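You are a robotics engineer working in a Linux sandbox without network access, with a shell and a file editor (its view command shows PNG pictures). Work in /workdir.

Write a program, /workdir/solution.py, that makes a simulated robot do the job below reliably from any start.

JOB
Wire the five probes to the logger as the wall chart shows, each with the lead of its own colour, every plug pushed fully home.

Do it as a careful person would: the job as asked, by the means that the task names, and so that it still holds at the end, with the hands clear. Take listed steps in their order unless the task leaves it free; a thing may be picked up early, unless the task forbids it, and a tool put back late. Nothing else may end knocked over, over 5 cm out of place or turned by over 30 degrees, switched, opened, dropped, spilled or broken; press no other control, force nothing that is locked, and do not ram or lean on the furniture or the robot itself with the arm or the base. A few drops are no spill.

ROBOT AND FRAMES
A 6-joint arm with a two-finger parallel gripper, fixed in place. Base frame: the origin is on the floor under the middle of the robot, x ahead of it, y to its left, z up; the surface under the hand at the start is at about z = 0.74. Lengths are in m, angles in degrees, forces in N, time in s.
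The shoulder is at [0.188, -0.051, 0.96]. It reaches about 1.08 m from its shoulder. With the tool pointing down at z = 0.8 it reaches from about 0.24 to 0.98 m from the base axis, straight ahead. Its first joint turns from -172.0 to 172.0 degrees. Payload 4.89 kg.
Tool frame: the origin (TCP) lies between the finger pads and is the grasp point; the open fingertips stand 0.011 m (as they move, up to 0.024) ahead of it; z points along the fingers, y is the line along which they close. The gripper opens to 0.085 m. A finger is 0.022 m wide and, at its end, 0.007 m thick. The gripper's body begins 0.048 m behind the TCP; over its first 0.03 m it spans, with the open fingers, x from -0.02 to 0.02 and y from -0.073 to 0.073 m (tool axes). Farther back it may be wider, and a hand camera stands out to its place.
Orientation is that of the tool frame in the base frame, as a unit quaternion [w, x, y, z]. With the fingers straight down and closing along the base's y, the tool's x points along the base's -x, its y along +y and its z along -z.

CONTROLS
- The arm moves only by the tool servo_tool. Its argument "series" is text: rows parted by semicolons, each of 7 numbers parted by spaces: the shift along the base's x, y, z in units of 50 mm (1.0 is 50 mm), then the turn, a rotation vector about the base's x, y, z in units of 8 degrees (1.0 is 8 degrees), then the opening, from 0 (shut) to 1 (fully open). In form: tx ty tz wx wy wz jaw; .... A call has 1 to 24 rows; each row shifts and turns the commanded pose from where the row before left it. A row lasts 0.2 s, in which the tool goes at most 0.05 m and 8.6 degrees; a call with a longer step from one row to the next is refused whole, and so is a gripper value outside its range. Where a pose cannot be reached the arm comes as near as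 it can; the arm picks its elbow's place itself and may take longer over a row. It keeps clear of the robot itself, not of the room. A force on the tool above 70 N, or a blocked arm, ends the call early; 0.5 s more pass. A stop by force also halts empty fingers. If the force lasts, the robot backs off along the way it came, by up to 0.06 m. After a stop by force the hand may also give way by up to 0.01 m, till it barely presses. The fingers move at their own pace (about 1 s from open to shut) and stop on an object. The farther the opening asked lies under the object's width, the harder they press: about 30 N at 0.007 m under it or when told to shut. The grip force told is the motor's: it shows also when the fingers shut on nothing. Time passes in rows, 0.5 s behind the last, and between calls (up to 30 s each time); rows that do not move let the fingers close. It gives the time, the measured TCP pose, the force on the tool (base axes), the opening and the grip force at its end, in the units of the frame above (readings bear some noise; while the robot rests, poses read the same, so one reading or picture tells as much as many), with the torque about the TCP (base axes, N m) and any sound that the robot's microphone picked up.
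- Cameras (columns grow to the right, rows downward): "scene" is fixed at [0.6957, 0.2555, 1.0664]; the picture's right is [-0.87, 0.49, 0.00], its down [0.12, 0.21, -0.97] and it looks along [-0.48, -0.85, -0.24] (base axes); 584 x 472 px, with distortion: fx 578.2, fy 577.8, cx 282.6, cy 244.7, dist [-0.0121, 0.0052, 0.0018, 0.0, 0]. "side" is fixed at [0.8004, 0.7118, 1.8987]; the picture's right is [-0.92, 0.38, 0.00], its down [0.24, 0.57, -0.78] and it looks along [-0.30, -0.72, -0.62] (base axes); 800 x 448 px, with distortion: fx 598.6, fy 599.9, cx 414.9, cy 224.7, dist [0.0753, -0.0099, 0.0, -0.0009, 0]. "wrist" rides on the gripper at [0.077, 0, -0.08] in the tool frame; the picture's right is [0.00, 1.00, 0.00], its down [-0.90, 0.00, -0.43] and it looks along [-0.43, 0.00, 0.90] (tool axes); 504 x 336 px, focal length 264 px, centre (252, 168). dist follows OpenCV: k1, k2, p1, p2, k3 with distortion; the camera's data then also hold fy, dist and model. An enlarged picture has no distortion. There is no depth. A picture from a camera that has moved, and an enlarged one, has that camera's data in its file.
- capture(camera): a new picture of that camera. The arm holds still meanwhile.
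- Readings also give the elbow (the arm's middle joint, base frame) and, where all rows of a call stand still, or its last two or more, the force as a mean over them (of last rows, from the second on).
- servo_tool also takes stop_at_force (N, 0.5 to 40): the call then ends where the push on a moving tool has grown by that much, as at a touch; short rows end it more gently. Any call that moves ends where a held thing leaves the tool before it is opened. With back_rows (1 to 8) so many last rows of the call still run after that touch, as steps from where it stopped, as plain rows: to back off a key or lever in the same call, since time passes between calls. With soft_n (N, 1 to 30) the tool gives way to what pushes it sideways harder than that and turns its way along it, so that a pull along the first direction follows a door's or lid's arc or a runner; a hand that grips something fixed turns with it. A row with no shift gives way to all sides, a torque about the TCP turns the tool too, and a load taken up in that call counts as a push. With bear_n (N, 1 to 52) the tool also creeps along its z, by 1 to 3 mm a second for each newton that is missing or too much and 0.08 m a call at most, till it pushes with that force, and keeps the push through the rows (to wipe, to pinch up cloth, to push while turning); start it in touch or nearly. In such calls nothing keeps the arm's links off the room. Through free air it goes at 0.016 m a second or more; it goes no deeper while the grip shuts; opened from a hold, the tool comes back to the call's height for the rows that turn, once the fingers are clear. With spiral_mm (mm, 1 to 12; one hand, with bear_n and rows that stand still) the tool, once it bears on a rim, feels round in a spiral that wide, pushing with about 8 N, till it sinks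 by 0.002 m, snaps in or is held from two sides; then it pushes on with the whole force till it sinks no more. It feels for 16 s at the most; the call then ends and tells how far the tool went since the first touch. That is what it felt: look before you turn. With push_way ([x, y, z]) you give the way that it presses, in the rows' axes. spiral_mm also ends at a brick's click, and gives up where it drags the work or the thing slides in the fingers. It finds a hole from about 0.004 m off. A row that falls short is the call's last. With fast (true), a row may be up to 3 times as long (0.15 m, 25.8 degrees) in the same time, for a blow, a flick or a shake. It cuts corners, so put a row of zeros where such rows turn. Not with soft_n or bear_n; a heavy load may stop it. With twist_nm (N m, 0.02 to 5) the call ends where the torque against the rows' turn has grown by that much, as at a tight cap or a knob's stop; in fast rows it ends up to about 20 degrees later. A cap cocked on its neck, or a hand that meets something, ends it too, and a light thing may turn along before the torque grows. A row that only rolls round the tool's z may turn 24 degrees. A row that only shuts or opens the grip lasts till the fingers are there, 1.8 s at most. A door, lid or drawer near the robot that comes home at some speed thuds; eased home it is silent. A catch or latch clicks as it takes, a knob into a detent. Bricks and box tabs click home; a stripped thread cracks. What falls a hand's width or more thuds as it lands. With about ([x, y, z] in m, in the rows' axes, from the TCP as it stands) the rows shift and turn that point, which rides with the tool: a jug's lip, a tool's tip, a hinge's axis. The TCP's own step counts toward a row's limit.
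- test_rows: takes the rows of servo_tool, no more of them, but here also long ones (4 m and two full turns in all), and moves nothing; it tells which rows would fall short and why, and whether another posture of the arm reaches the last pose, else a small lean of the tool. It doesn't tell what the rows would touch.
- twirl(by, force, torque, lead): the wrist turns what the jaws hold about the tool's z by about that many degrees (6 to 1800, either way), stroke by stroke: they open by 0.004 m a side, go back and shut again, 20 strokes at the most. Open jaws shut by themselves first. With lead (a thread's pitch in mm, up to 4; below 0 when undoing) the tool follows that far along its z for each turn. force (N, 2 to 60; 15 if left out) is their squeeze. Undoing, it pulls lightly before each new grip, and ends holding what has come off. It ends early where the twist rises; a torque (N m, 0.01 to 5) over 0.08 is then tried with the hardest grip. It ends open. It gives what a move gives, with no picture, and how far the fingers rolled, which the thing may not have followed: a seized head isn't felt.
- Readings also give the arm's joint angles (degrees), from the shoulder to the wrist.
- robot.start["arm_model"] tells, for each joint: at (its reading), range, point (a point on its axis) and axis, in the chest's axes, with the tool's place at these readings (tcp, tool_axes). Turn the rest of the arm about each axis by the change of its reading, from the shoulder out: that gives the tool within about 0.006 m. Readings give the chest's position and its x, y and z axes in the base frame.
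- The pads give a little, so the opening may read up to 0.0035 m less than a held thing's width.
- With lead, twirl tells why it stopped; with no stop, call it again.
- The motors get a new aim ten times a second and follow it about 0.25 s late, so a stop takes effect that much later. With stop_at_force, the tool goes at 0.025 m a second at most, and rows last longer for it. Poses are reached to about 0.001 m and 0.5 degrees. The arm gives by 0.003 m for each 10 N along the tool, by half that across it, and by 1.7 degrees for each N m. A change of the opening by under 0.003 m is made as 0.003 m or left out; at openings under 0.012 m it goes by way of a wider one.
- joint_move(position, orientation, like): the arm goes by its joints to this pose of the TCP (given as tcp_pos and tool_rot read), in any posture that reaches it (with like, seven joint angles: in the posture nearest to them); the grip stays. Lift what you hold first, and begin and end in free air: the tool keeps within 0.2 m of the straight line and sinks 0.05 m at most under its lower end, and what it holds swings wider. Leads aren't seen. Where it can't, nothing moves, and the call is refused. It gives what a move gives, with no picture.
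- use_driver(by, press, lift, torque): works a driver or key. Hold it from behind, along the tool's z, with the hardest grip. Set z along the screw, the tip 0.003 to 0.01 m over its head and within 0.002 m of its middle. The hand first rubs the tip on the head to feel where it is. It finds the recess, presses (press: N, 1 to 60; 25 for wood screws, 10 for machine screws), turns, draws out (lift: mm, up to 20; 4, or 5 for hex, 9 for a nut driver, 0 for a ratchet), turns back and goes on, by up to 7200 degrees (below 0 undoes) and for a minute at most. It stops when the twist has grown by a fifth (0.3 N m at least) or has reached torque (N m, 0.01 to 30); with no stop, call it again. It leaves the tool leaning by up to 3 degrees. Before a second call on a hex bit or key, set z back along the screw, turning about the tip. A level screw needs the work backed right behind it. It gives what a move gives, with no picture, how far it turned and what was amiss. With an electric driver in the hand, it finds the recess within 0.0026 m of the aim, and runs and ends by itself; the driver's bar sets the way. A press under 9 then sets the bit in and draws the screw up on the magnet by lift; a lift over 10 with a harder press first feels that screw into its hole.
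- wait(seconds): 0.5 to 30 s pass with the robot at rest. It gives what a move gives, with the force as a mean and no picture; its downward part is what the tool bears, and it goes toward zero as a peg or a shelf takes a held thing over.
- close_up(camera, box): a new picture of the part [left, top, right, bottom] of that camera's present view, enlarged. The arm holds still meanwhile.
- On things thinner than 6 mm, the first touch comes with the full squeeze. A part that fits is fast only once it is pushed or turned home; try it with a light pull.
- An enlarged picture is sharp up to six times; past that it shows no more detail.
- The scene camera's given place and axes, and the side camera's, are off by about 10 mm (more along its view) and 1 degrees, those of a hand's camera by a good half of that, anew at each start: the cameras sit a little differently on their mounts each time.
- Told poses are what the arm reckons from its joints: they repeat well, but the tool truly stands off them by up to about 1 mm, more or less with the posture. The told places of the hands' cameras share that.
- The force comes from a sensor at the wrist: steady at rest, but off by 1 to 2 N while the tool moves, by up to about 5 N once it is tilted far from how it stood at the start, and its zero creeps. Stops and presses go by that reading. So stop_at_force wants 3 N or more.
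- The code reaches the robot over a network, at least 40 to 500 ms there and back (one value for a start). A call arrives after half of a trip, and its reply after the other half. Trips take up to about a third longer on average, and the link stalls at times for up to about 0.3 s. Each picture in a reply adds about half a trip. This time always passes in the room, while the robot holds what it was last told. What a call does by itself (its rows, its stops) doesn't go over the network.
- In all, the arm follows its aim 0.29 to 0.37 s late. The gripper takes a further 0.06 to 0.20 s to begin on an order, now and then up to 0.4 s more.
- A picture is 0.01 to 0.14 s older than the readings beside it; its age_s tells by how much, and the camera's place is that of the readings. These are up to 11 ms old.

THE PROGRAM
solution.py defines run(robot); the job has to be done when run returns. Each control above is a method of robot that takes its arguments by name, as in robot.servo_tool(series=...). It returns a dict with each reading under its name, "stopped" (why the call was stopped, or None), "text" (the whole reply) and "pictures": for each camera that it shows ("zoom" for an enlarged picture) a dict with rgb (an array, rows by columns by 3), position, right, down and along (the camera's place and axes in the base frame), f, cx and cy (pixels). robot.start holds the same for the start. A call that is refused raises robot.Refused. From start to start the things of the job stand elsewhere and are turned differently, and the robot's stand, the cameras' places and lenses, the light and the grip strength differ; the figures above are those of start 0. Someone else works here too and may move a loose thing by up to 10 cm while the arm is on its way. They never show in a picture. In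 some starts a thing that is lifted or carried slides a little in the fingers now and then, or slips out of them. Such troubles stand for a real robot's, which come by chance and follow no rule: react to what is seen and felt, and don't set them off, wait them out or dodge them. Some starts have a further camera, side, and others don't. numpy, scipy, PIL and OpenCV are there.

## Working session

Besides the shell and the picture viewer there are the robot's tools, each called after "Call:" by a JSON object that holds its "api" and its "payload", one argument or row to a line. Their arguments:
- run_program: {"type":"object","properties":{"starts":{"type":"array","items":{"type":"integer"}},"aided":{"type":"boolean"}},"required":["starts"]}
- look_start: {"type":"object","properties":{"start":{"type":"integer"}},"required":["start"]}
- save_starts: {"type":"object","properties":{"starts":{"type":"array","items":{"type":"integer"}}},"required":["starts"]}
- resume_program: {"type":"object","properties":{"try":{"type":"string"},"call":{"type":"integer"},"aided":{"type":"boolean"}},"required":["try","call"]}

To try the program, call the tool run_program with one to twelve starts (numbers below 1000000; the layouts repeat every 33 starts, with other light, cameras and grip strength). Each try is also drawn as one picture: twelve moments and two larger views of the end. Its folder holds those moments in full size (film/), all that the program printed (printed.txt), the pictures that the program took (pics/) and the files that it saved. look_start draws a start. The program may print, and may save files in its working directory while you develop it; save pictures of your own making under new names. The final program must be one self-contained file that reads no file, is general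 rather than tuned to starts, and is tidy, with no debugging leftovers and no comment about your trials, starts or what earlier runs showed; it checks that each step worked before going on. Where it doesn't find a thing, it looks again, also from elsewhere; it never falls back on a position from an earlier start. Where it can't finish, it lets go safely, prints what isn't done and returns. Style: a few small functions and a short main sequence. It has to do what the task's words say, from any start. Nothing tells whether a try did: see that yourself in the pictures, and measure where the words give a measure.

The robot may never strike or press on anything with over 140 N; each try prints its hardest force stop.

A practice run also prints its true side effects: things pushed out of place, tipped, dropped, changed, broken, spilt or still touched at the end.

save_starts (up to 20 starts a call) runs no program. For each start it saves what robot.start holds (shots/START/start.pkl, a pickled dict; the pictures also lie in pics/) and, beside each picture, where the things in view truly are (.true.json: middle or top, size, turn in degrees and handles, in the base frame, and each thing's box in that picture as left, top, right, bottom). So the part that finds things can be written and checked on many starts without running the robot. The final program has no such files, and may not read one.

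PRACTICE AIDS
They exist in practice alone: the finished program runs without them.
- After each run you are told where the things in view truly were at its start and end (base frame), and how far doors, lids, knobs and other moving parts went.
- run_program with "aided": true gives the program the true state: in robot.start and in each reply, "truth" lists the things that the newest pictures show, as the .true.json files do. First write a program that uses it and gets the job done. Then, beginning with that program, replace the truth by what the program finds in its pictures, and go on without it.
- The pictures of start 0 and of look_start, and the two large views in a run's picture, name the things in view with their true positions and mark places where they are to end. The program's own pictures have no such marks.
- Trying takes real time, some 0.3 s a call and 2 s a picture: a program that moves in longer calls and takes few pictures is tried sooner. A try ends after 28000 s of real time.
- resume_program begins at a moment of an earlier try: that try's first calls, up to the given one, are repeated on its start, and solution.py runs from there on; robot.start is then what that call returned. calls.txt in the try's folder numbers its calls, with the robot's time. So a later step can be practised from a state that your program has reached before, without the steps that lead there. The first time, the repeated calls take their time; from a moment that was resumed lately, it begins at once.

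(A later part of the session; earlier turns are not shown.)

View /workdir/tmp/a.png

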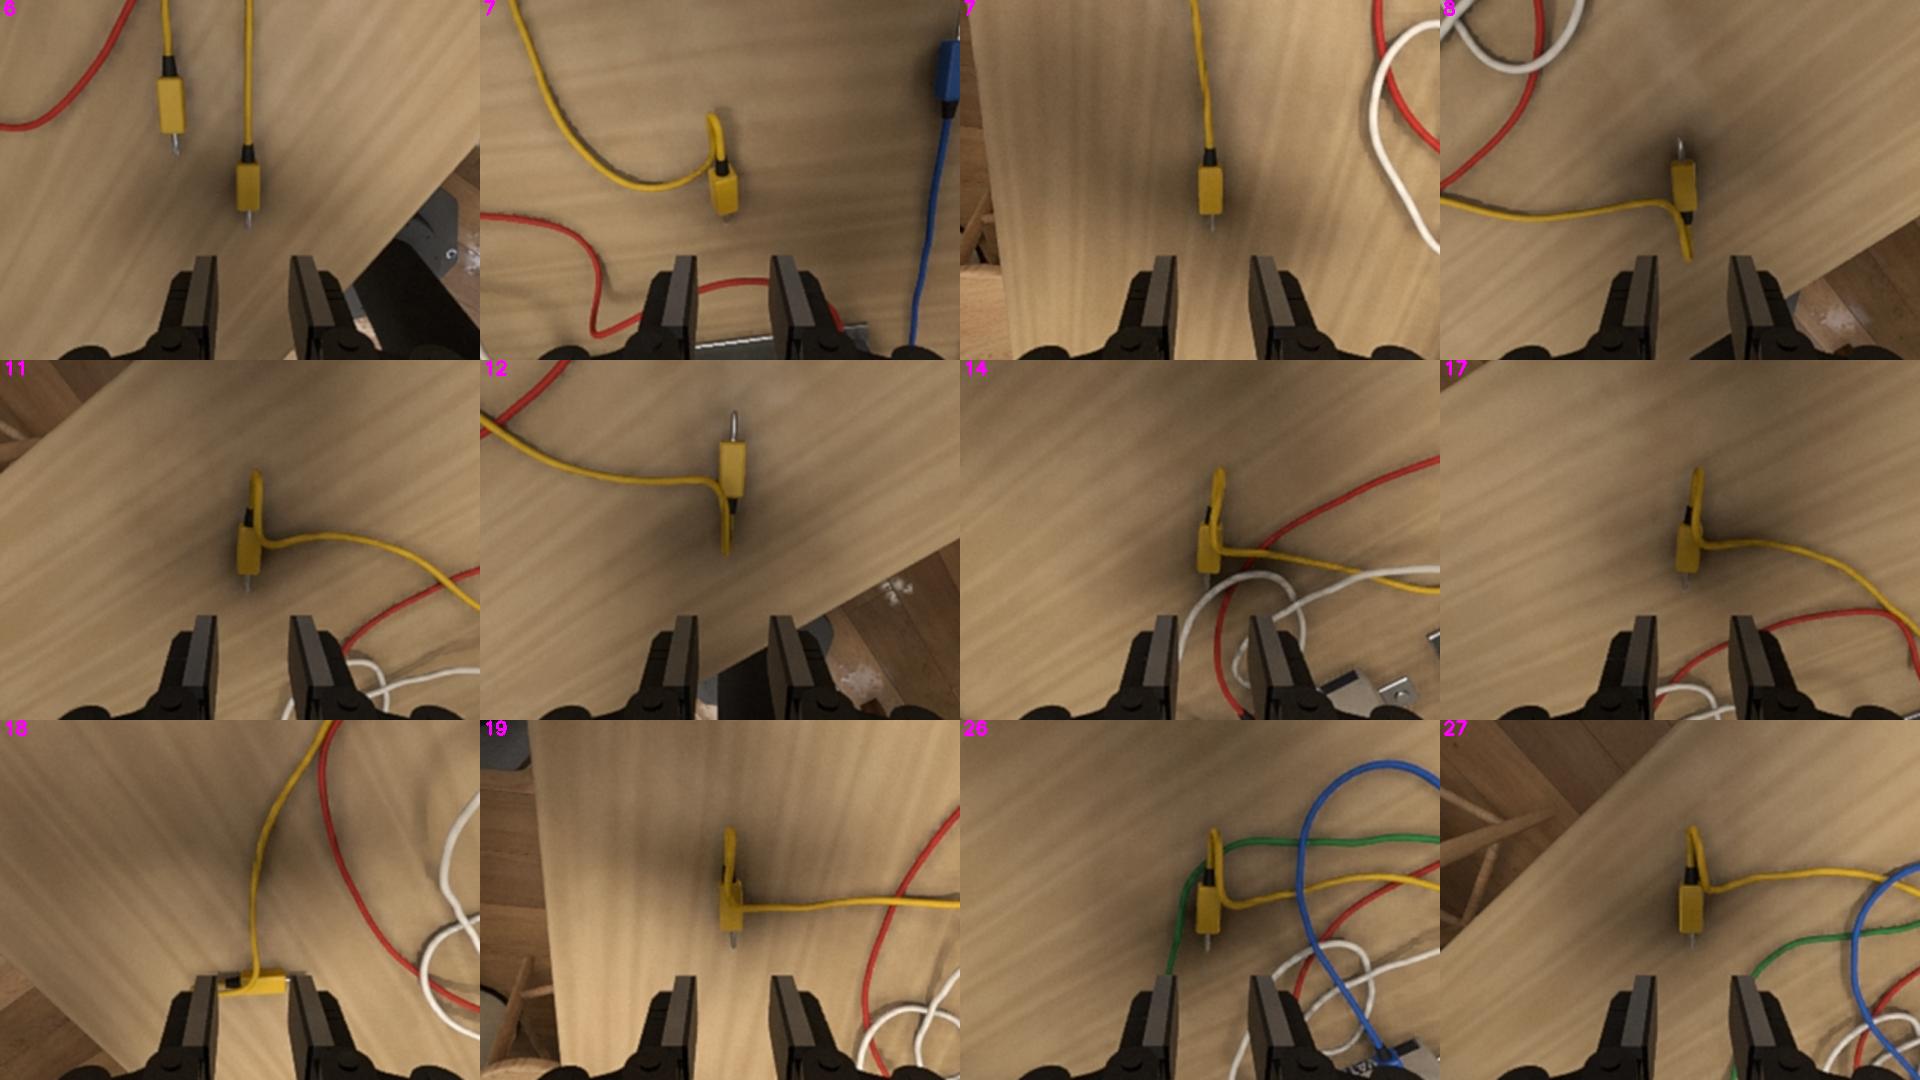

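```bash
cd /workdir && wc -l src/*.py && cat src/a_base.py src/c_arm.py src/g_handle.py
```

```text
  112 src/a_base.py
   30 src/b_rough.py
  133 src/c_arm.py
  136 src/d_survey.py
   47 src/e_chart.py
   96 src/f_plugs.py
  237 src/g_handle.py
  158 src/h_work.py
  949 total
"""Wire the five probes to the logger as the wall chart shows."""
import itertools
from collections import namedtuple

import cv2
import numpy as np
from scipy import ndimage
from scipy.optimize import least_squares
from scipy.spatial.transform import Rotation

UP = np.array([0.0, 0.0, 1.0])
TABLE = 0.74
PITCH = 0.046
PROBE_HOLE, PORT_HOLE = 0.061, 0.034
WALL, FRONT, LEFT, RIGHT = 0.14, -0.31, -0.33, 0.6
BODY, LENGTH, PIN, BOOT, CABLE = 0.013, 0.028, 0.014, 0.007, 0.004
GRIPS = {BODY: (0.012, 0.0192), BOOT: (0.004, 0.0145), CABLE: (0.001, 0.0192)}
TRAVEL, HOIST, HOME = 0.13, 0.58, 0.0015
CYCLES = 50
FINGERTIP, OPENING, WIDE = 0.0235, 0.024, 0.085
HAND = [(0, 0.011, 0.007), (0.018, 0.011, 0.01), (0.035, 0.011, 0.014), (0.043, 0.02, 0.028), (0.055, 0.02, 0.036),
        (0.07, 0.02, 0.043), (0.08, 0.02, 0.049), (0.09, 0.02, 0.054)]
STILL = (np.zeros(3), np.zeros(3))
WRIST_OFFSET = 0.127
CAMERA, CAMERA_TILT = np.array([0.077, 0, -0.08]), 25.5
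COLOURS = ("red", "yellow", "blue", "green", "white")
CHROMA = {"red": (1.25, -0.2), "yellow": (0.3, -1.45), "blue": (-0.6, 0.55), "green": (-0.7, -0.6)}
ON_WOOD = {"red": (0.45, 0.15), "yellow": (0.03, -0.43), "blue": (-0.45, 0.68), "green": (-0.55, -0.12), "white": (-0.14, 0.2)}
DIGITS = {1: (0, 2, 5, 0, 5, 10, 0, 10, 10, 10),
          2: (0, 2, 3, 0, 7, 0, 10, 2, 9, 4, 2, 7, 0, 10, 10, 10),
          3: (0, 2, 3, 0, 7, 0, 9, 2, 8, 4, 4, 5, 8, 5, 10, 8, 7, 10, 3, 10, 0, 8),
          4: (7, 10, 7, 0, 6, 0, 0, 7, 0, 8, 10, 8),
          5: (9, 0, 1, 0, 1, 5, 6, 4, 10, 6, 9, 9, 5, 10, 0, 8)}


class Failure(Exception):
    """A step could not be done."""


def unit(v):
    return np.asarray(v, float) / np.linalg.norm(v)


def way(heading):
    return np.array([np.cos(np.radians(heading)), np.sin(np.radians(heading)), 0.0])


def heading_of(v):
    return np.degrees(np.arctan2(v[1], v[0]))


def level(point, height):
    return np.append(point[:2], TABLE + height)


def wrap(angle):
    return (angle + 180) % 360 - 180


class View:
    """A picture with its camera; mount corrects the camera's told place and axes."""

    def __init__(self, picture, mount=np.zeros(6)):
        self.picture, self.rgb, self.f = picture, picture["rgb"], picture["f"]
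        self.focal = np.array([self.f, picture.get("fy", self.f)])
        self.centre = np.array([picture["cx"], picture["cy"]])
        told = np.column_stack([picture[k] for k in ("right", "down", "along")])
        self.eye = np.asarray(picture["position"]) + told @ mount[:3]
        self.axes = told @ Rotation.from_rotvec(mount[3:]).as_matrix()

    def project(self, points):
        q = (points - self.eye) @ self.axes
        xy = q[..., :2] / np.maximum(q[..., 2:], 1e-4)
        k1, k2 = self.picture.get("dist", (0, 0))[:2]
        if k1 or k2:
            r2 = np.minimum((xy ** 2).sum(-1, keepdims=True), 1.5)
            xy = xy * (1 + k1 * r2 + k2 * r2 ** 2)
        return xy * self.focal + self.centre

    def meet(self, pixels, point, normal):
        """Where the rays through these pixels meet a plane."""
        xy = (pixels - self.centre) / self.focal
        rays = np.concatenate([xy, np.ones_like(xy[..., :1])], -1) @ self.axes.T
        return self.eye + rays * ((point - self.eye) @ normal / (rays @ normal))[..., None]

    def sample(self, points, image=None, border=0):
        uv = np.clip(self.project(points) - 0.5, -9, 9999).astype(np.float32)
        image = self.rgb if image is None else image
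        return cv2.remap(image, uv[..., 0], uv[..., 1], cv2.INTER_LINEAR, borderValue=border)


def grid(origin, across, down, us, vs):
    return origin + np.asarray(us)[None, :, None] * across + np.asarray(vs)[:, None, None] * down


def chroma(rgb, blur=0.7):
    logs = np.log(cv2.GaussianBlur(rgb.astype(np.float32), (0, 0), blur) + 8)
    return np.dstack([logs[..., 0] - logs[..., 1], logs[..., 2] - logs[..., 1]])


def ramp(values, zero, one):
    return np.clip((values - zero) / (one - zero), 0, 1).astype(np.float32)


def toward(ab, tint):
    """How far each chroma lies along tint, less a charge for lying beside it."""
    along, off = np.moveaxis(ab @ np.array([[tint[0], -tint[1]], [tint[1], tint[0]]]), -1, 0) / np.dot(tint, tint)
    return along - 1.2 * np.abs(off)


def colour_share(ab, colour, ground=(0.22, -0.3)):
    return ramp(toward(ab - ground, np.subtract(CHROMA[colour], ground)), 0.2, 0.5)


def attitude(heading, tilt=0.0, lean=0.0):
    """Tool axes with the camera looking along heading; tilt swings the fingers forward from straight down, lean sideways."""
    return Rotation.from_euler("ZXY", [heading, lean, 180 - tilt], degrees=True).as_matrix()


class Arm:
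    """Straight moves of a tool that is described by its place, heading, tilt and lean."""

    def __init__(self, robot):
        self.robot, self.opening, self.mount = robot, WIDE, np.zeros(6)
        self.model, self.chest = robot.start["arm_model"], np.array(robot.start["chest position"])
        self.hub = self.chest + self.model["point"][0]
        self.note(robot.start)

    def note(self, reply):
        turn = Rotation.from_quat(np.roll(reply["tool_rot"], -1))
        self.reply, self.at, self.axes = reply, np.array(reply["tcp_pos"]), turn.as_matrix()
        self.force, self.width, self.joints = np.array(reply["wrist_force"]), reply["grip_width"], reply["joint angles"]
        self.heading, self.lean, pitch = turn.as_euler("ZXY", degrees=True)
        self.tilt = wrap(180 - pitch)
        return reply

    def series(self, steps):
        return "; ".join(" ".join(f"{v:.4f}" for v in (*np.divide(shift, 0.05), *np.degrees(turn) / 8, self.opening / WIDE))
                         for shift, turn in steps)

    def rows(self, steps, **options):
        """Runs (shift, turn) steps; returns why they were stopped, if they were."""
        for i in range(0, len(steps), 24):
            if self.note(self.robot.servo_tool(series=self.series(steps[i:i + 24]), **options))["stopped"]:
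                break
        return self.reply["stopped"]

    def base_angle(self, at):
        """The first joint's angle with the tool pointing down at that place."""
        v = at - self.hub
        return heading_of(v) - np.degrees(np.arcsin(min(1, WRIST_OFFSET / np.hypot(*v[:2]))))

    def unwound(self, at, heading, limit=180):
        """A heading as the last joint counts it at that place, kept within the joint's limit."""
        return self.base_angle(at) - np.clip(wrap(self.base_angle(at) - heading), -limit, limit)

    def steps(self, to, heading, tilt, lean, step, spin):
        """The steps to a pose, turning the way round that the last joint allows; angles left open are kept."""
        turn = 0 if heading is None else wrap(heading - self.heading)
        roll = self.joints[-1] + wrap(self.base_angle(to) - self.base_angle(self.at)) - turn
        turn += roll - np.clip(roll, -174, 174) if heading is None else 360 * round(roll / 360)
        swing = np.array([turn, 0, 0] if tilt is None else [turn, tilt - self.tilt, lean - self.lean])
        count = int(np.ceil(max(np.linalg.norm(to - self.at) / step, np.linalg.norm(swing) / spin, 1)))
        poses = [attitude(*(self.heading, self.tilt, self.lean) + swing * part) for part in np.linspace(0, 1, count + 1)]
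        return [((to - self.at) / count, Rotation.from_matrix(b @ a.T).as_rotvec()) for a, b in zip(poses, poses[1:])]

    def move(self, to, heading=None, tilt=None, lean=0, step=0.04, **options):
        """Moves to a pose and tells whether it got there."""
        stopped = self.rows(self.steps(to, heading, tilt, lean, step, 7.5), **options)
        if stopped or np.linalg.norm(to - self.at) > 0.005:
            dbg('   !move', round(self.reply['time_s']), stopped and stopped[:70], self.at - to, self.force)
        return not stopped and np.linalg.norm(to - self.at) < 0.005

    def creep(self, *pose, step=0.02, force=8):
        """A slow move that ends at a touch."""
        return self.move(*pose, step=step, stop_at_force=force)

    def follow(self, route, force):
        """Creeps from pose to pose with a held thing; False once that snags or slips out."""
        for pose in route:
            self.creep(*pose, force=force)
            if self.at[2] > TABLE + 0.4: dev_twin(self, DEV['bench'], DEV['colour'])
            if self.reply["stopped"] or not self.holds():
                return False
        return True

    def rise(self):
        if self.at[2] < TABLE + TRAVEL - 0.005:
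            self.move(level(self.at, TRAVEL))

    def reaches(self, *pose):
        return "would fall short" not in self.robot.test_rows(series=self.series(self.steps(*pose, 0.15, 25)))["text"]

    def settle(self, to, *angles):
        """Moves to a pose and takes out what the move leaves over."""
        for _ in range(3):
            if not self.creep(to, *angles, step=0.005) or np.linalg.norm(to - self.at) < 0.0004:
                break
        return np.linalg.norm(to - self.at) < 0.003

    def grip(self, opening):
        self.opening = opening
        self.rows([STILL])

    def holds(self):
        return self.opening == 0 and self.width > BODY - 0.002

    def look(self, box=None):
        if box is None:
            return View(self.robot.capture(camera="wrist")["pictures"]["wrist"], self.mount)
        return View(self.robot.close_up(camera="wrist", box=box)["pictures"]["zoom"], self.mount)

    def aim(self, target, heading, tilt, distance, below=0.0):
        """Puts the camera so that it sees target from that distance, `below` degrees under its picture's middle."""
        sight = np.radians(tilt + CAMERA_TILT + below)
        eye = target - distance * (np.sin(sight) * way(heading) - np.cos(sight) * UP)
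        return self.move(eye - attitude(heading, tilt) @ CAMERA, heading, tilt)

    def pose_of(self, joints):
        at, axes = np.array(self.model["tcp"]), Rotation.from_matrix(np.transpose(self.model["tool_axes"]))
        for angle, zero, point, axis in reversed(list(zip(joints, *(self.model[k] for k in ("at", "point", "axis"))))):
            turn = Rotation.from_rotvec(np.radians(angle - zero) * np.array(axis))
            at, axes = point + turn.apply(at - point), turn * axes
        return self.chest + at, axes

    def folded(self, joints):
        return (self.pose_of(joints)[0] - self.hub) @ way(joints[0]) < 0

    def unfold(self):
        """Brings an arm that reaches backward to the front, round the mast; only a joint move takes it over its shoulder."""
        if not self.folded(self.joints):
            return
        self.opening = 0.0
        route = [(self.joints[0], -90, 75, -15), (-5, -90, 75, -15), (-5, -55, 60, 5), (-5, -30, 65, 35), (-5, -15, 90, 75), (-60, -15, 105, 90)]
        for base, lift, elbow, pitch in route:
            start, goal = np.array(self.joints), np.array([base, lift, 0, elbow, pitch, 90, 0])
            poses = [self.pose_of(joints) for joints in np.linspace(start, goal, int(np.abs(goal - start).max() / 2.5) + 2)]
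            if self.folded(start) and not self.folded(goal):
                at, axes = poses[-1]
                self.note(self.robot.joint_move(position=at.tolist(), orientation=np.roll(axes.as_quat(), 1).tolist(), like=goal.tolist()))
            else:
                self.rows([(b - a, (turn_b * turn_a.inv()).as_rotvec()) for (a, turn_a), (b, turn_b) in zip(poses, poses[1:])], stop_at_force=20)
            if self.reply["stopped"] or np.abs(goal - self.joints).max() > 15:
                raise Failure("the arm could not be unfolded")
        self.opening = WIDE


class Grasp(namedtuple("Grasp", "piece at heading tilt lean opening")):
    @property
    def angles(self):
        return self.heading, self.tilt, self.lean


def grasp_of(arm, piece, tilt=0, lean=0):
    """A grasp of a plug's body, or of a cable, by its sides."""
    heading = arm.unwound(piece.at, piece.heading, 172)
    raised = 0.008 * np.sin(np.radians([tilt, abs(lean)])).sum() - 0.002
    tips = piece.at + (tilt / 7000 - 0.004) * way(heading) + raised * UP
    return Grasp(piece, tips - FINGERTIP * attitude(heading, tilt, lean)[:, 2], heading, tilt, lean, piece.width + 0.011)


def has_room(bench, grasp, least):
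    """Whether the hand and its camera can come down to a grasp."""
    hand = [(x * wide, y * (span + grasp.opening / 2), FINGERTIP - up)
            for up, wide, span in HAND for x in (-1, 0, 1) for y in np.linspace(-1, 1, 9)]
    hand += list(CAMERA + list(itertools.product((-0.018, 0.018), repeat=3)))
    hand = grasp.at + hand @ attitude(*grasp.angles).T
    return all(bench.gap(hand + up * UP) > least for up in (0, 0.02, 0.04, 0.06))


def reachable(arm, grasp):
    return all(arm.reaches(at, *grasp.angles) for at in (grasp.at, level(grasp.at, TRAVEL)))


def first_grasp(arm, bench, pieces, least):
    """The most upright grasp that has room, of the first piece that has one."""
    grasps = (grasp_of(arm, piece, tilt, lean) for piece in pieces
              for lean in ((0, 13, -13) if piece.width == BODY else (0,)) for tilt in (0, 10, 20, 30))
    return next((grasp for grasp in grasps if has_room(bench, grasp, least) and reachable(arm, grasp)), None)


def nearest(pieces, point):
    return sorted(pieces, key=lambda piece: np.linalg.norm((piece.at - point)[:2]))


def look_closer(arm, bench, pieces):
    """Goes above the first piece that can be grasped and gives the grasp as it is seen from there, or None."""
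    grasp = first_grasp(arm, bench, pieces, 0.007)
    dbg('PICK', grasp and show(bench, grasp.piece), grasp and grasp.tilt, grasp and grasp.lean or '')
    if not grasp:
        return None
    arm.opening, piece = OPENING, grasp.piece
    arm.move(level(grasp.at, TRAVEL), *grasp.angles)
    right, ahead, _ = bench.local(piece.at)
    plan = Plan(arm.look(), bench, (right - 0.09, right + 0.09), (ahead - 0.09, ahead + 0.09), 0.0005)
    seen, within = (plan.plugs(piece.colour), 0.025) if piece.width == BODY else (plan.stretches(piece.colour), 0.05)
    same = [p for p in nearest(seen, piece.at) if np.linalg.norm(p.at - piece.at) < within and abs(wrap(p.heading - piece.heading)) < 40]
    dbg('  closer', [show(bench, p) for p in same[:1]])
    return first_grasp(arm, bench, same, 0.003)


def come_down(arm, grasp):
    """Brings the open fingers round a piece; False if they land on something, such as a cable lying across a plug."""
    arm.opening = grasp.opening
    arm.move(level(grasp.at, max(arm.at[2] - TABLE, TRAVEL)), *grasp.angles)
    if not arm.creep(grasp.at + 0.012 * UP):
        return False
    unloaded = arm.force
    arm.settle(grasp.at, *grasp.angles)
    short, load = np.linalg.norm(arm.at - grasp.at), np.linalg.norm(arm.force - unloaded)
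    dbg('  down', round(short * 1000, 1), round(load, 1), bool(arm.reply['stopped']))
    return short < 0.006 if grasp.piece.width == CABLE else short < 0.002 and load < 4


def take(arm, grasp):
    """Comes down, grips and tells whether the fingers hold something of the right width."""
    if come_down(arm, grasp):
        arm.grip(0)
        dbg('  grip', round(arm.reply['time_s']), arm.width, arm.force, round((arm.at - grasp.at)[2] * 1000, 1), arm.reply['stopped'] or '')
        least, most = GRIPS[grasp.piece.width]
        if least < arm.width < most:
            return True
    let_go(arm, grasp.opening)
    return False


def let_go(arm, opening=OPENING):
    arm.grip(opening)
    arm.creep(arm.at + 0.02 * UP, force=15)
    arm.rise()


def bare_spots(bench, plans, goal, colour):
    """Places on the table for a plug, those that are bare and near goal first."""
    spots = []
    for plan in plans:
        poses = np.mgrid[plan.corner[0] + 0.07:plan.corner[0] + 0.38:0.02, -0.24:-0.11:0.02, 0:1].reshape(3, -1).T
        others = plan.clutter * (1 - cv2.dilate(plan.cables[colour], np.ones((5, 5))))
        litter = plan.mean(others, poses, (-0.05, 0.05, -0.05, 0.05), (-0.03, 0.03, -0.03, 0.03))
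        spots += [(bench.place(*pose), share) for pose, share in zip(poses, litter) if -0.22 < pose[0] < 0.4]
    return [at for at, share in sorted(spots, key=lambda spot: np.linalg.norm((spot[0] - goal)[:2]) + 2.5 * spot[1])]


def set_down(arm, bench, plans, grasp, tail=np.zeros(3)):
    """Lifts what is held till the plug that lies at tail from it is free, and lays that plug on a bare place."""
    low, high = (grasp.at - grasp.piece.at)[2] + grasp.piece.width / 2 + 0.001, 0.06 + 1.2 * np.linalg.norm(tail)
    ends = [grasp._replace(at=level(spot - tail, low), heading=arm.heading, lean=0) for spot in bare_spots(bench, plans, arm.at + tail, grasp.piece.colour)]
    ends = [end for end in ends if has_room(bench, end, 0.015) and bench.margin(end.at) > 0.04]
    end = next((end.at for end in ends[:30:2] if reachable(arm, end)), level(grasp.at, low))
    dbg('  set down', bench.local(end), bench.axes @ tail)
    for to in (level(0.85 * arm.at + 0.15 * end, max(high, arm.at[2] - TABLE)), level(end + tail / 2, high), end + 0.03 * UP):
        arm.creep(to, None, grasp.tilt, force=5)
    arm.creep(level(arm.at, low), step=0.005, force=5)
    let_go(arm, grasp.opening)


def hoist(arm, bench, plans, socket):
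    """Lifts the held plug till its whole lead hangs free of the others, and lays the far plug on a bare place."""
    goal = bench.place(min(bench.local(socket.at)[0] + 0.32, 0.3), -0.2, 0)
    spot = next(spot for spot in bare_spots(bench, plans, goal, socket.colour) if np.linalg.norm(spot - socket.at) < 0.41)
    top, left = level(spot - 0.05 * bench.right, HOIST), bench.heading + 90
    dbg('  hoist', bench.local(spot))
    right, ahead, _ = bench.local(arm.at)
    route = [(bench.place(right, np.clip(-0.1, ahead - 0.02, ahead + 0.02), 0.15), None, None),
             (bench.place(np.clip(right, -0.12, 0.38), -0.16, 0.33), left, -45 if right < 0.38 else 0),
             (bench.place(np.clip(right, -0.05, 0.28), -0.16, HOIST), left, -45), (top, left, -45), (top - 0.12 * UP, left, -45)]
    if arm.follow(route, force=5):
        right = bench.local(top)[0]
        arm.move(bench.place(right - 0.22, -0.15, 0.36), left, -20, step=0.03)
        dev_twin(arm, bench, socket.colour)
        arm.move(bench.place(max(right - 0.36, -0.2), -0.13, 0.15), left, 0, step=0.03)
        dev_twin(arm, bench, socket.colour)
        arm.move(level(socket.at - 0.08 * bench.ahead, TRAVEL), bench.heading, step=0.03)
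        dev_twin(arm, bench, socket.colour)


def carry(arm, bench, grasp, before):
    """Brings the held plug round the devices to a place before its socket; False if it snags or slips out."""
    above = level(before - 0.035 * bench.ahead, 0.11)
    route = [(above, bench.heading, grasp.tilt), (before, bench.heading, grasp.tilt)]
    if arm.at[2] < TABLE + 0.1:
        right, ahead = bench.local(0.85 * arm.at + 0.15 * above)[0], bench.local(arm.at)[1]
        route = [(arm.at + 0.03 * UP, None, None), (bench.place(right, min(ahead, -0.09), 0.11), None, None)] + route
    return arm.follow(route, force=6) and np.linalg.norm(arm.at - before) < 0.005


def push(arm, bench):
    """Pushes the held plug on, takes the load off again and tells whether it snapped in."""
    arm.creep(arm.at + 0.026 * bench.ahead, step=0.0015, force=40)
    snapped = "snap" in arm.reply.get("heard", "")
    dbg('  push', snapped, round(bench.local(arm.at)[1] * 1000, 1), bench.axes @ arm.force, round(arm.tilt, 1))
    for _ in range(6):
        if arm.force @ bench.ahead < -6:
            arm.move(arm.at - 0.003 * bench.ahead)
    return snapped


def reseat(arm, bench, socket, out):
    """Grips a plug in its socket by the boot and pushes on its shoulders; False if there is none."""
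    boot = Piece(socket.colour, BOOT, socket.at - (LENGTH + max(out, 0) + 0.009) * bench.ahead, bench.heading)
    if not take(arm, grasp_of(arm, boot)):
        return False
    push(arm, bench)
    let_go(arm)
    return True


def unplug(arm, bench, socket, out=0.0):
    """Draws a plug out of its socket and straight back; gives the grasp, or None."""
    grasp = grasp_of(arm, Piece(socket.colour, BODY, socket.at - (LENGTH / 2 + out) * bench.ahead, bench.heading))
    if not take(arm, grasp):
        return None
    drawn = arm.creep(arm.at - 0.035 * bench.ahead, step=0.003, force=40) and arm.holds()
    dbg('  unplug', drawn, arm.force, arm.reply.get('heard'))
    if not drawn:
        let_go(arm)
        return None
    socket.filled = False
    arm.creep(arm.at - 0.12 * bench.ahead, force=4)
    return grasp


def feel_in(arm, bench, socket, tip, tilt):
    """Feels for the hole with a tip given in the tool's frame and pushes, at other slopes if the pin binds; False if it stays out."""
    def tip_offset():
        return bench.axes @ (arm.at + arm.axes @ tip - socket.at)

    for slope in (3, 10, -4, 16):
        arm.settle(socket.at - 0.004 * bench.ahead - attitude(bench.heading, tilt + slope) @ tip, bench.heading, tilt + slope)
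        arm.rows([STILL] * 3, bear_n=12, spiral_mm=6, push_way=bench.ahead.tolist())
        dbg('  spiral', slope, tip_offset() * 1000, (arm.reply['stopped'] or '')[17:60], arm.reply.get('heard'))
        _, depth, high = tip_offset()
        if depth > 0.008 and arm.holds():
            socket.filled = push(arm, bench)
            if not socket.filled: dbg('  depth', tip_offset() * 1000)
            if socket.filled or tip_offset()[1] > PIN:
                return True
        arm.creep(arm.at - (max(depth, 0) + 0.008) * bench.ahead, step=0.005, force=20)
        if depth < 0.002 or not arm.holds():
            break
        tip = tip - arm.axes.T @ (high * UP)
    arm.creep(arm.at - 0.02 * bench.ahead)
    return False


def insert(arm, bench, grasp, socket):
    """Carries the held plug to its socket, pushes it in and lets go; False if it never got into the hole."""
    pin = grasp.piece.at + (LENGTH / 2 + PIN) * way(grasp.heading) + max(arm.width - BODY, 0) / 2 * UP
    tip = attitude(*grasp.angles).T @ (pin - grasp.at)
    before = socket.at - 0.008 * bench.ahead - attitude(bench.heading, grasp.tilt) @ tip
    if not (carry(arm, bench, grasp, before) and feel_in(arm, bench, socket, tip, grasp.tilt)):
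        return False
    let_go(arm)
    socket.filled = socket.filled or reseat(arm, bench, socket, 0.005)
    return True


def stands_out(view, bench, socket, res=0.0002):
    """How far a socket's plug stands out from home, by where its black boot begins; None if none is seen."""
    outs = np.arange(-0.009, 0.02, res)
    strip = view.sample(grid(socket.at + 0.004 * UP - LENGTH * bench.ahead, bench.right, -bench.ahead, (-0.001, 0, 0.001), outs))
    light = np.log(strip.max(2).mean(1) + 8)
    drop = np.convolve(light, np.repeat((-0.04, 0.04), 25), "valid")
    dbg('  out', socket.name, round(outs[25 + drop.argmax()] * 1000, 1), round(drop.max(), 2))
    out = outs[25 + drop.argmax()]
    return out if drop.max() > 0.4 and out > -HOME else None


def inspect(arm, bench):
    """The filled sockets whose plugs are not seen fully home, with how far they stand out."""
    doubtful = {}
    for row in (bench.probes, bench.ports):
        arm.rise()
        arm.opening = WIDE
        arm.aim(row[2] - LENGTH * bench.ahead, bench.heading, -15, 0.24)
        view = arm.look([126, 84, 378, 252])
        for socket in bench.sockets:
            if socket.filled and np.linalg.norm(socket.at - row[2]) < 2.5 * PITCH:
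                out = stands_out(view, bench, socket)
                if out > HOME if out is not None else not socket.mended:
                    doubtful[socket] = out or 0.0
    return doubtful
```

```bash
cd /workdir && cat src/h_work.py; cat final.py; cat tmp/ed.py
```

```text
class Socket:
    def __init__(self, colour, name, at):
        self.colour, self.name, self.at, self.filled, self.mended = colour, name, at, False, 0


class Lead:
    """A lead's two sockets, its failed tries in a row and how often it has been laid out anew."""

    def __init__(self, colour, bench, port):
        self.colour, self.misses, self.freed = colour, 0, 0
        self.sockets = [Socket(colour, f"the {colour} probe", bench.probes[COLOURS.index(colour)]),
                        Socket(colour, f"port {port}", bench.ports[port - 1])]

    def empty(self):
        return [socket for socket in self.sockets if not socket.filled]


def scan(arm, bench, shift):
    """Plans of the whole table; shift picks other viewpoints."""
    arm.rise()
    arm.opening = WIDE
    aside, ahead = ((0, -0.125), (-0.07, -0.07), (0.05, -0.17))[shift % 3]
    stops, plans = [-0.17 + aside, 0.13 + aside, 0.43 + aside], []
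    for across in stops if bench.local(arm.at)[0] < stops[1] else stops[::-1]:
        arm.move(bench.place(across, ahead, 0.3), bench.heading, -12)
        plans.append(Plan(arm.look(), bench, (across - 0.22, across + 0.22), (FRONT - 0.03, WALL - 0.02), 0.001))
    return plans


def loose_plugs(bench, plans, lead):
    """A lead's plugs that lie on the table, the one that lies freer first."""
    plugs = distinct([plug for plan in plans for plug in plan.plugs(lead.colour) if lead.colour != "white" or bench.margin(plug.at) > 0.01])
    return sorted(plugs[:len(lead.empty())], key=lambda plug: plug.crossed - plug.score - 2 * min(bench.gap(plug.at), 0.1))


def haul(arm, bench, plans, lead, plugs):
    """Pinches a lead's cable near a plug that cannot be grasped, or is not seen, and lays that end elsewhere."""
    cable = [piece for plan in plans for piece in plan.stretches(lead.colour) if bench.margin(piece.at) > 0]
    if plugs:
        plug = plugs[lead.freed % len(plugs)]
        cable = nearest(cable, plug.at - 0.055 * way(plug.heading))
    else:
        cable = nearest(cable, next((s for s in lead.sockets if s.filled), lead.sockets[0]).at)[::-1]
    skip = lead.freed // 2 * 6 % max(len(cable), 1)
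    grasp = look_closer(arm, bench, cable[skip:] + cable[:skip])
    if grasp and take(arm, grasp):
        tail = plug.at - grasp.piece.at if plugs else 0.1 * unit(grasp.at - bench.origin)
        set_down(arm, bench, plans, grasp, tail * [1, 1, 0])


def plug_in(arm, bench, plans, socket, grasp, first=False):
    """Puts the held plug into a socket, or else lays it down; tells whether it went in."""
    if first:
        hoist(arm, bench, plans, socket)
    if not insert(arm, bench, grasp, socket):
        if arm.width > CABLE / 2:
            set_down(arm, bench, plans, grasp)
        else:
            let_go(arm)
    return socket.filled


def lay_anew(arm, bench, plans, lead, plugs):
    """Frees a lead's loose end: by hoisting the lead again by the plug that is in, or by its cable."""
    filled = [socket for socket in lead.sockets if socket.filled]
    grasp = unplug(arm, bench, filled[0]) if filled and lead.freed % 2 == 0 else None
    if grasp:
        plug_in(arm, bench, plans, lead.sockets[0], grasp, first=True)
    else:
        haul(arm, bench, plans, lead, plugs)
    lead.misses, lead.freed = 0, lead.freed + 1


def rank(bench, lead, plugs):
    """A half-wired lead comes first, then those that lie before the devices; one that resists waits for the others."""
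    waits = lead.freed // 5 + (lead.freed > 0 and lead.misses >= 2 and len(lead.empty()) == 2)
    middles = [bench.local(plug.at - 0.1 * way(plug.heading)) for plug in plugs]
    remoteness = min((np.hypot(4 * (right - np.clip(right, -0.05, 0.35)), ahead) for right, ahead, _ in middles), default=0)
    return len(lead.empty()) + 2 * waits + min(remoteness, 0.9)


def lies_free(lead, plug):
    """Whether a plug has no cable beside it, or is seen whole and belongs to a lead that has been laid on top."""
    on_top = lead.freed or len(lead.empty()) == 1
    return plug.crossed < 0.08 or on_top and plug.score > 0.85 - 0.05 * lead.freed


def wire_one(arm, bench, leads, turn):
    """Looks the table over and plugs in, or at least frees, one plug."""
    plans = scan(arm, bench, turn if any(lead.misses for lead in leads) else 0)
    plugs = {lead: loose_plugs(bench, plans, lead) for lead in leads}
    dbg('SCAN', round(arm.reply['time_s']), [show(bench, p) for c in plugs for p in plugs[c]])
    lead = min(leads, key=lambda lead: rank(bench, lead, plugs[lead]))
    DEV['colour'] = lead.colour
    grasps = (look_closer(arm, bench, [plug]) for plug in plugs[lead][::-1 if lead.misses else 1] if lead.misses < 2)
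    grasp = next((grasp for grasp in grasps if grasp and lies_free(lead, grasp.piece)), None)
    if grasp and take(arm, grasp) and plug_in(arm, bench, plans, lead.empty()[0], grasp, first=len(lead.empty()) == 2):
        lead.misses = lead.freed = 0
        for other in leads:
            other.misses = min(other.misses, 1)
    elif grasp or not (lead.misses or len(plugs[lead]) == 2) or lead.freed and lead.misses == 1:
        lead.misses += 1
    else:
        lay_anew(arm, bench, plans, lead, plugs[lead])


def mend(arm, bench, socket, out):
    """Pushes a plug that is not home; the next time it is drawn and put in anew, which drops a cable caught on its pin."""
    socket.mended += 1
    if socket.mended % 2:
        socket.filled = reseat(arm, bench, socket, out)
    else:
        plans = scan(arm, bench, 0)
        grasp = unplug(arm, bench, socket, out)
        if grasp:
            plug_in(arm, bench, plans, socket, grasp)


def wire_all(arm, bench, leads):
    """Fills the sockets and checks them; gives those that are not right."""
    for turn in range(CYCLES):
        if any(lead.empty() for lead in leads):
            wire_one(arm, bench, [lead for lead in leads if lead.empty()], turn)
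            continue
        doubtful = inspect(arm, bench)
        worst = min(doubtful, key=lambda socket: socket.mended, default=None)
        if not worst or worst.mended == 5:
            return list(doubtful)
        mend(arm, bench, worst, doubtful[worst])
    return [socket for lead in leads for socket in lead.empty()] + list(inspect(arm, bench))


def give_up(arm):
    """Lowers what the hand holds till it touches, lets go and takes the hand up."""
    if arm.opening == 0 and arm.width > CABLE / 4:
        arm.creep(level(arm.at, 0.03), None, 0, force=5)
        let_go(arm)
    arm.rise()


def run(robot):
    arm, leads = Arm(robot), []
    try:
        arm.unfold()
        bench = survey(arm)
        dev_bench(arm, bench)
        leads = [Lead(colour, bench, port) for colour, port in read_chart(arm, bench).items()]
        bench.sockets = [socket for lead in leads for socket in lead.sockets]
        undone = wire_all(arm, bench, leads)
    except (Failure, robot.Refused) as trouble:
        print(f"Stopped: {trouble}")
        give_up(arm)
        undone = [socket for lead in leads for socket in lead.empty()]
        print("Not done: " + (", ".join(socket.name for socket in undone) or "the wiring and its check"))
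        return
    print("Not done: " + ", ".join(socket.name for socket in undone) if undone else "All ten plugs are home.")
import glob,re
lines=''.join(open(f).read() for f in sorted(glob.glob('/workdir/src/*.py'))).split('\n')
out=[]
for l in lines:
    if re.search(r'\b(dbg|dev_\w+)\(|DEV\[',l):
        if out[-1].rstrip().endswith(':') and out[-1].strip().startswith('if stopped or'): out.pop()
        continue
    out.append(l)
open('/workdir/solution.py','w').write('\n'.join(out))
def sub(f,a,b):
    s=open(f).read(); assert s.count(a)==1,(f,a,s.count(a)); open(f,'w').write(s.replace(a,b))
def between(f,a,b,new):
    s=open(f).read(); i=s.index(a); j=s.index(b,i) if b else len(s); open(f,'w').write(s[:i]+new+s[j:])
A,B,C,D,E,F,G,H=[f'/workdir/src/{n}.py' for n in 'a_base b_rough c_arm d_survey e_chart f_plugs g_handle h_work'.split()]
```

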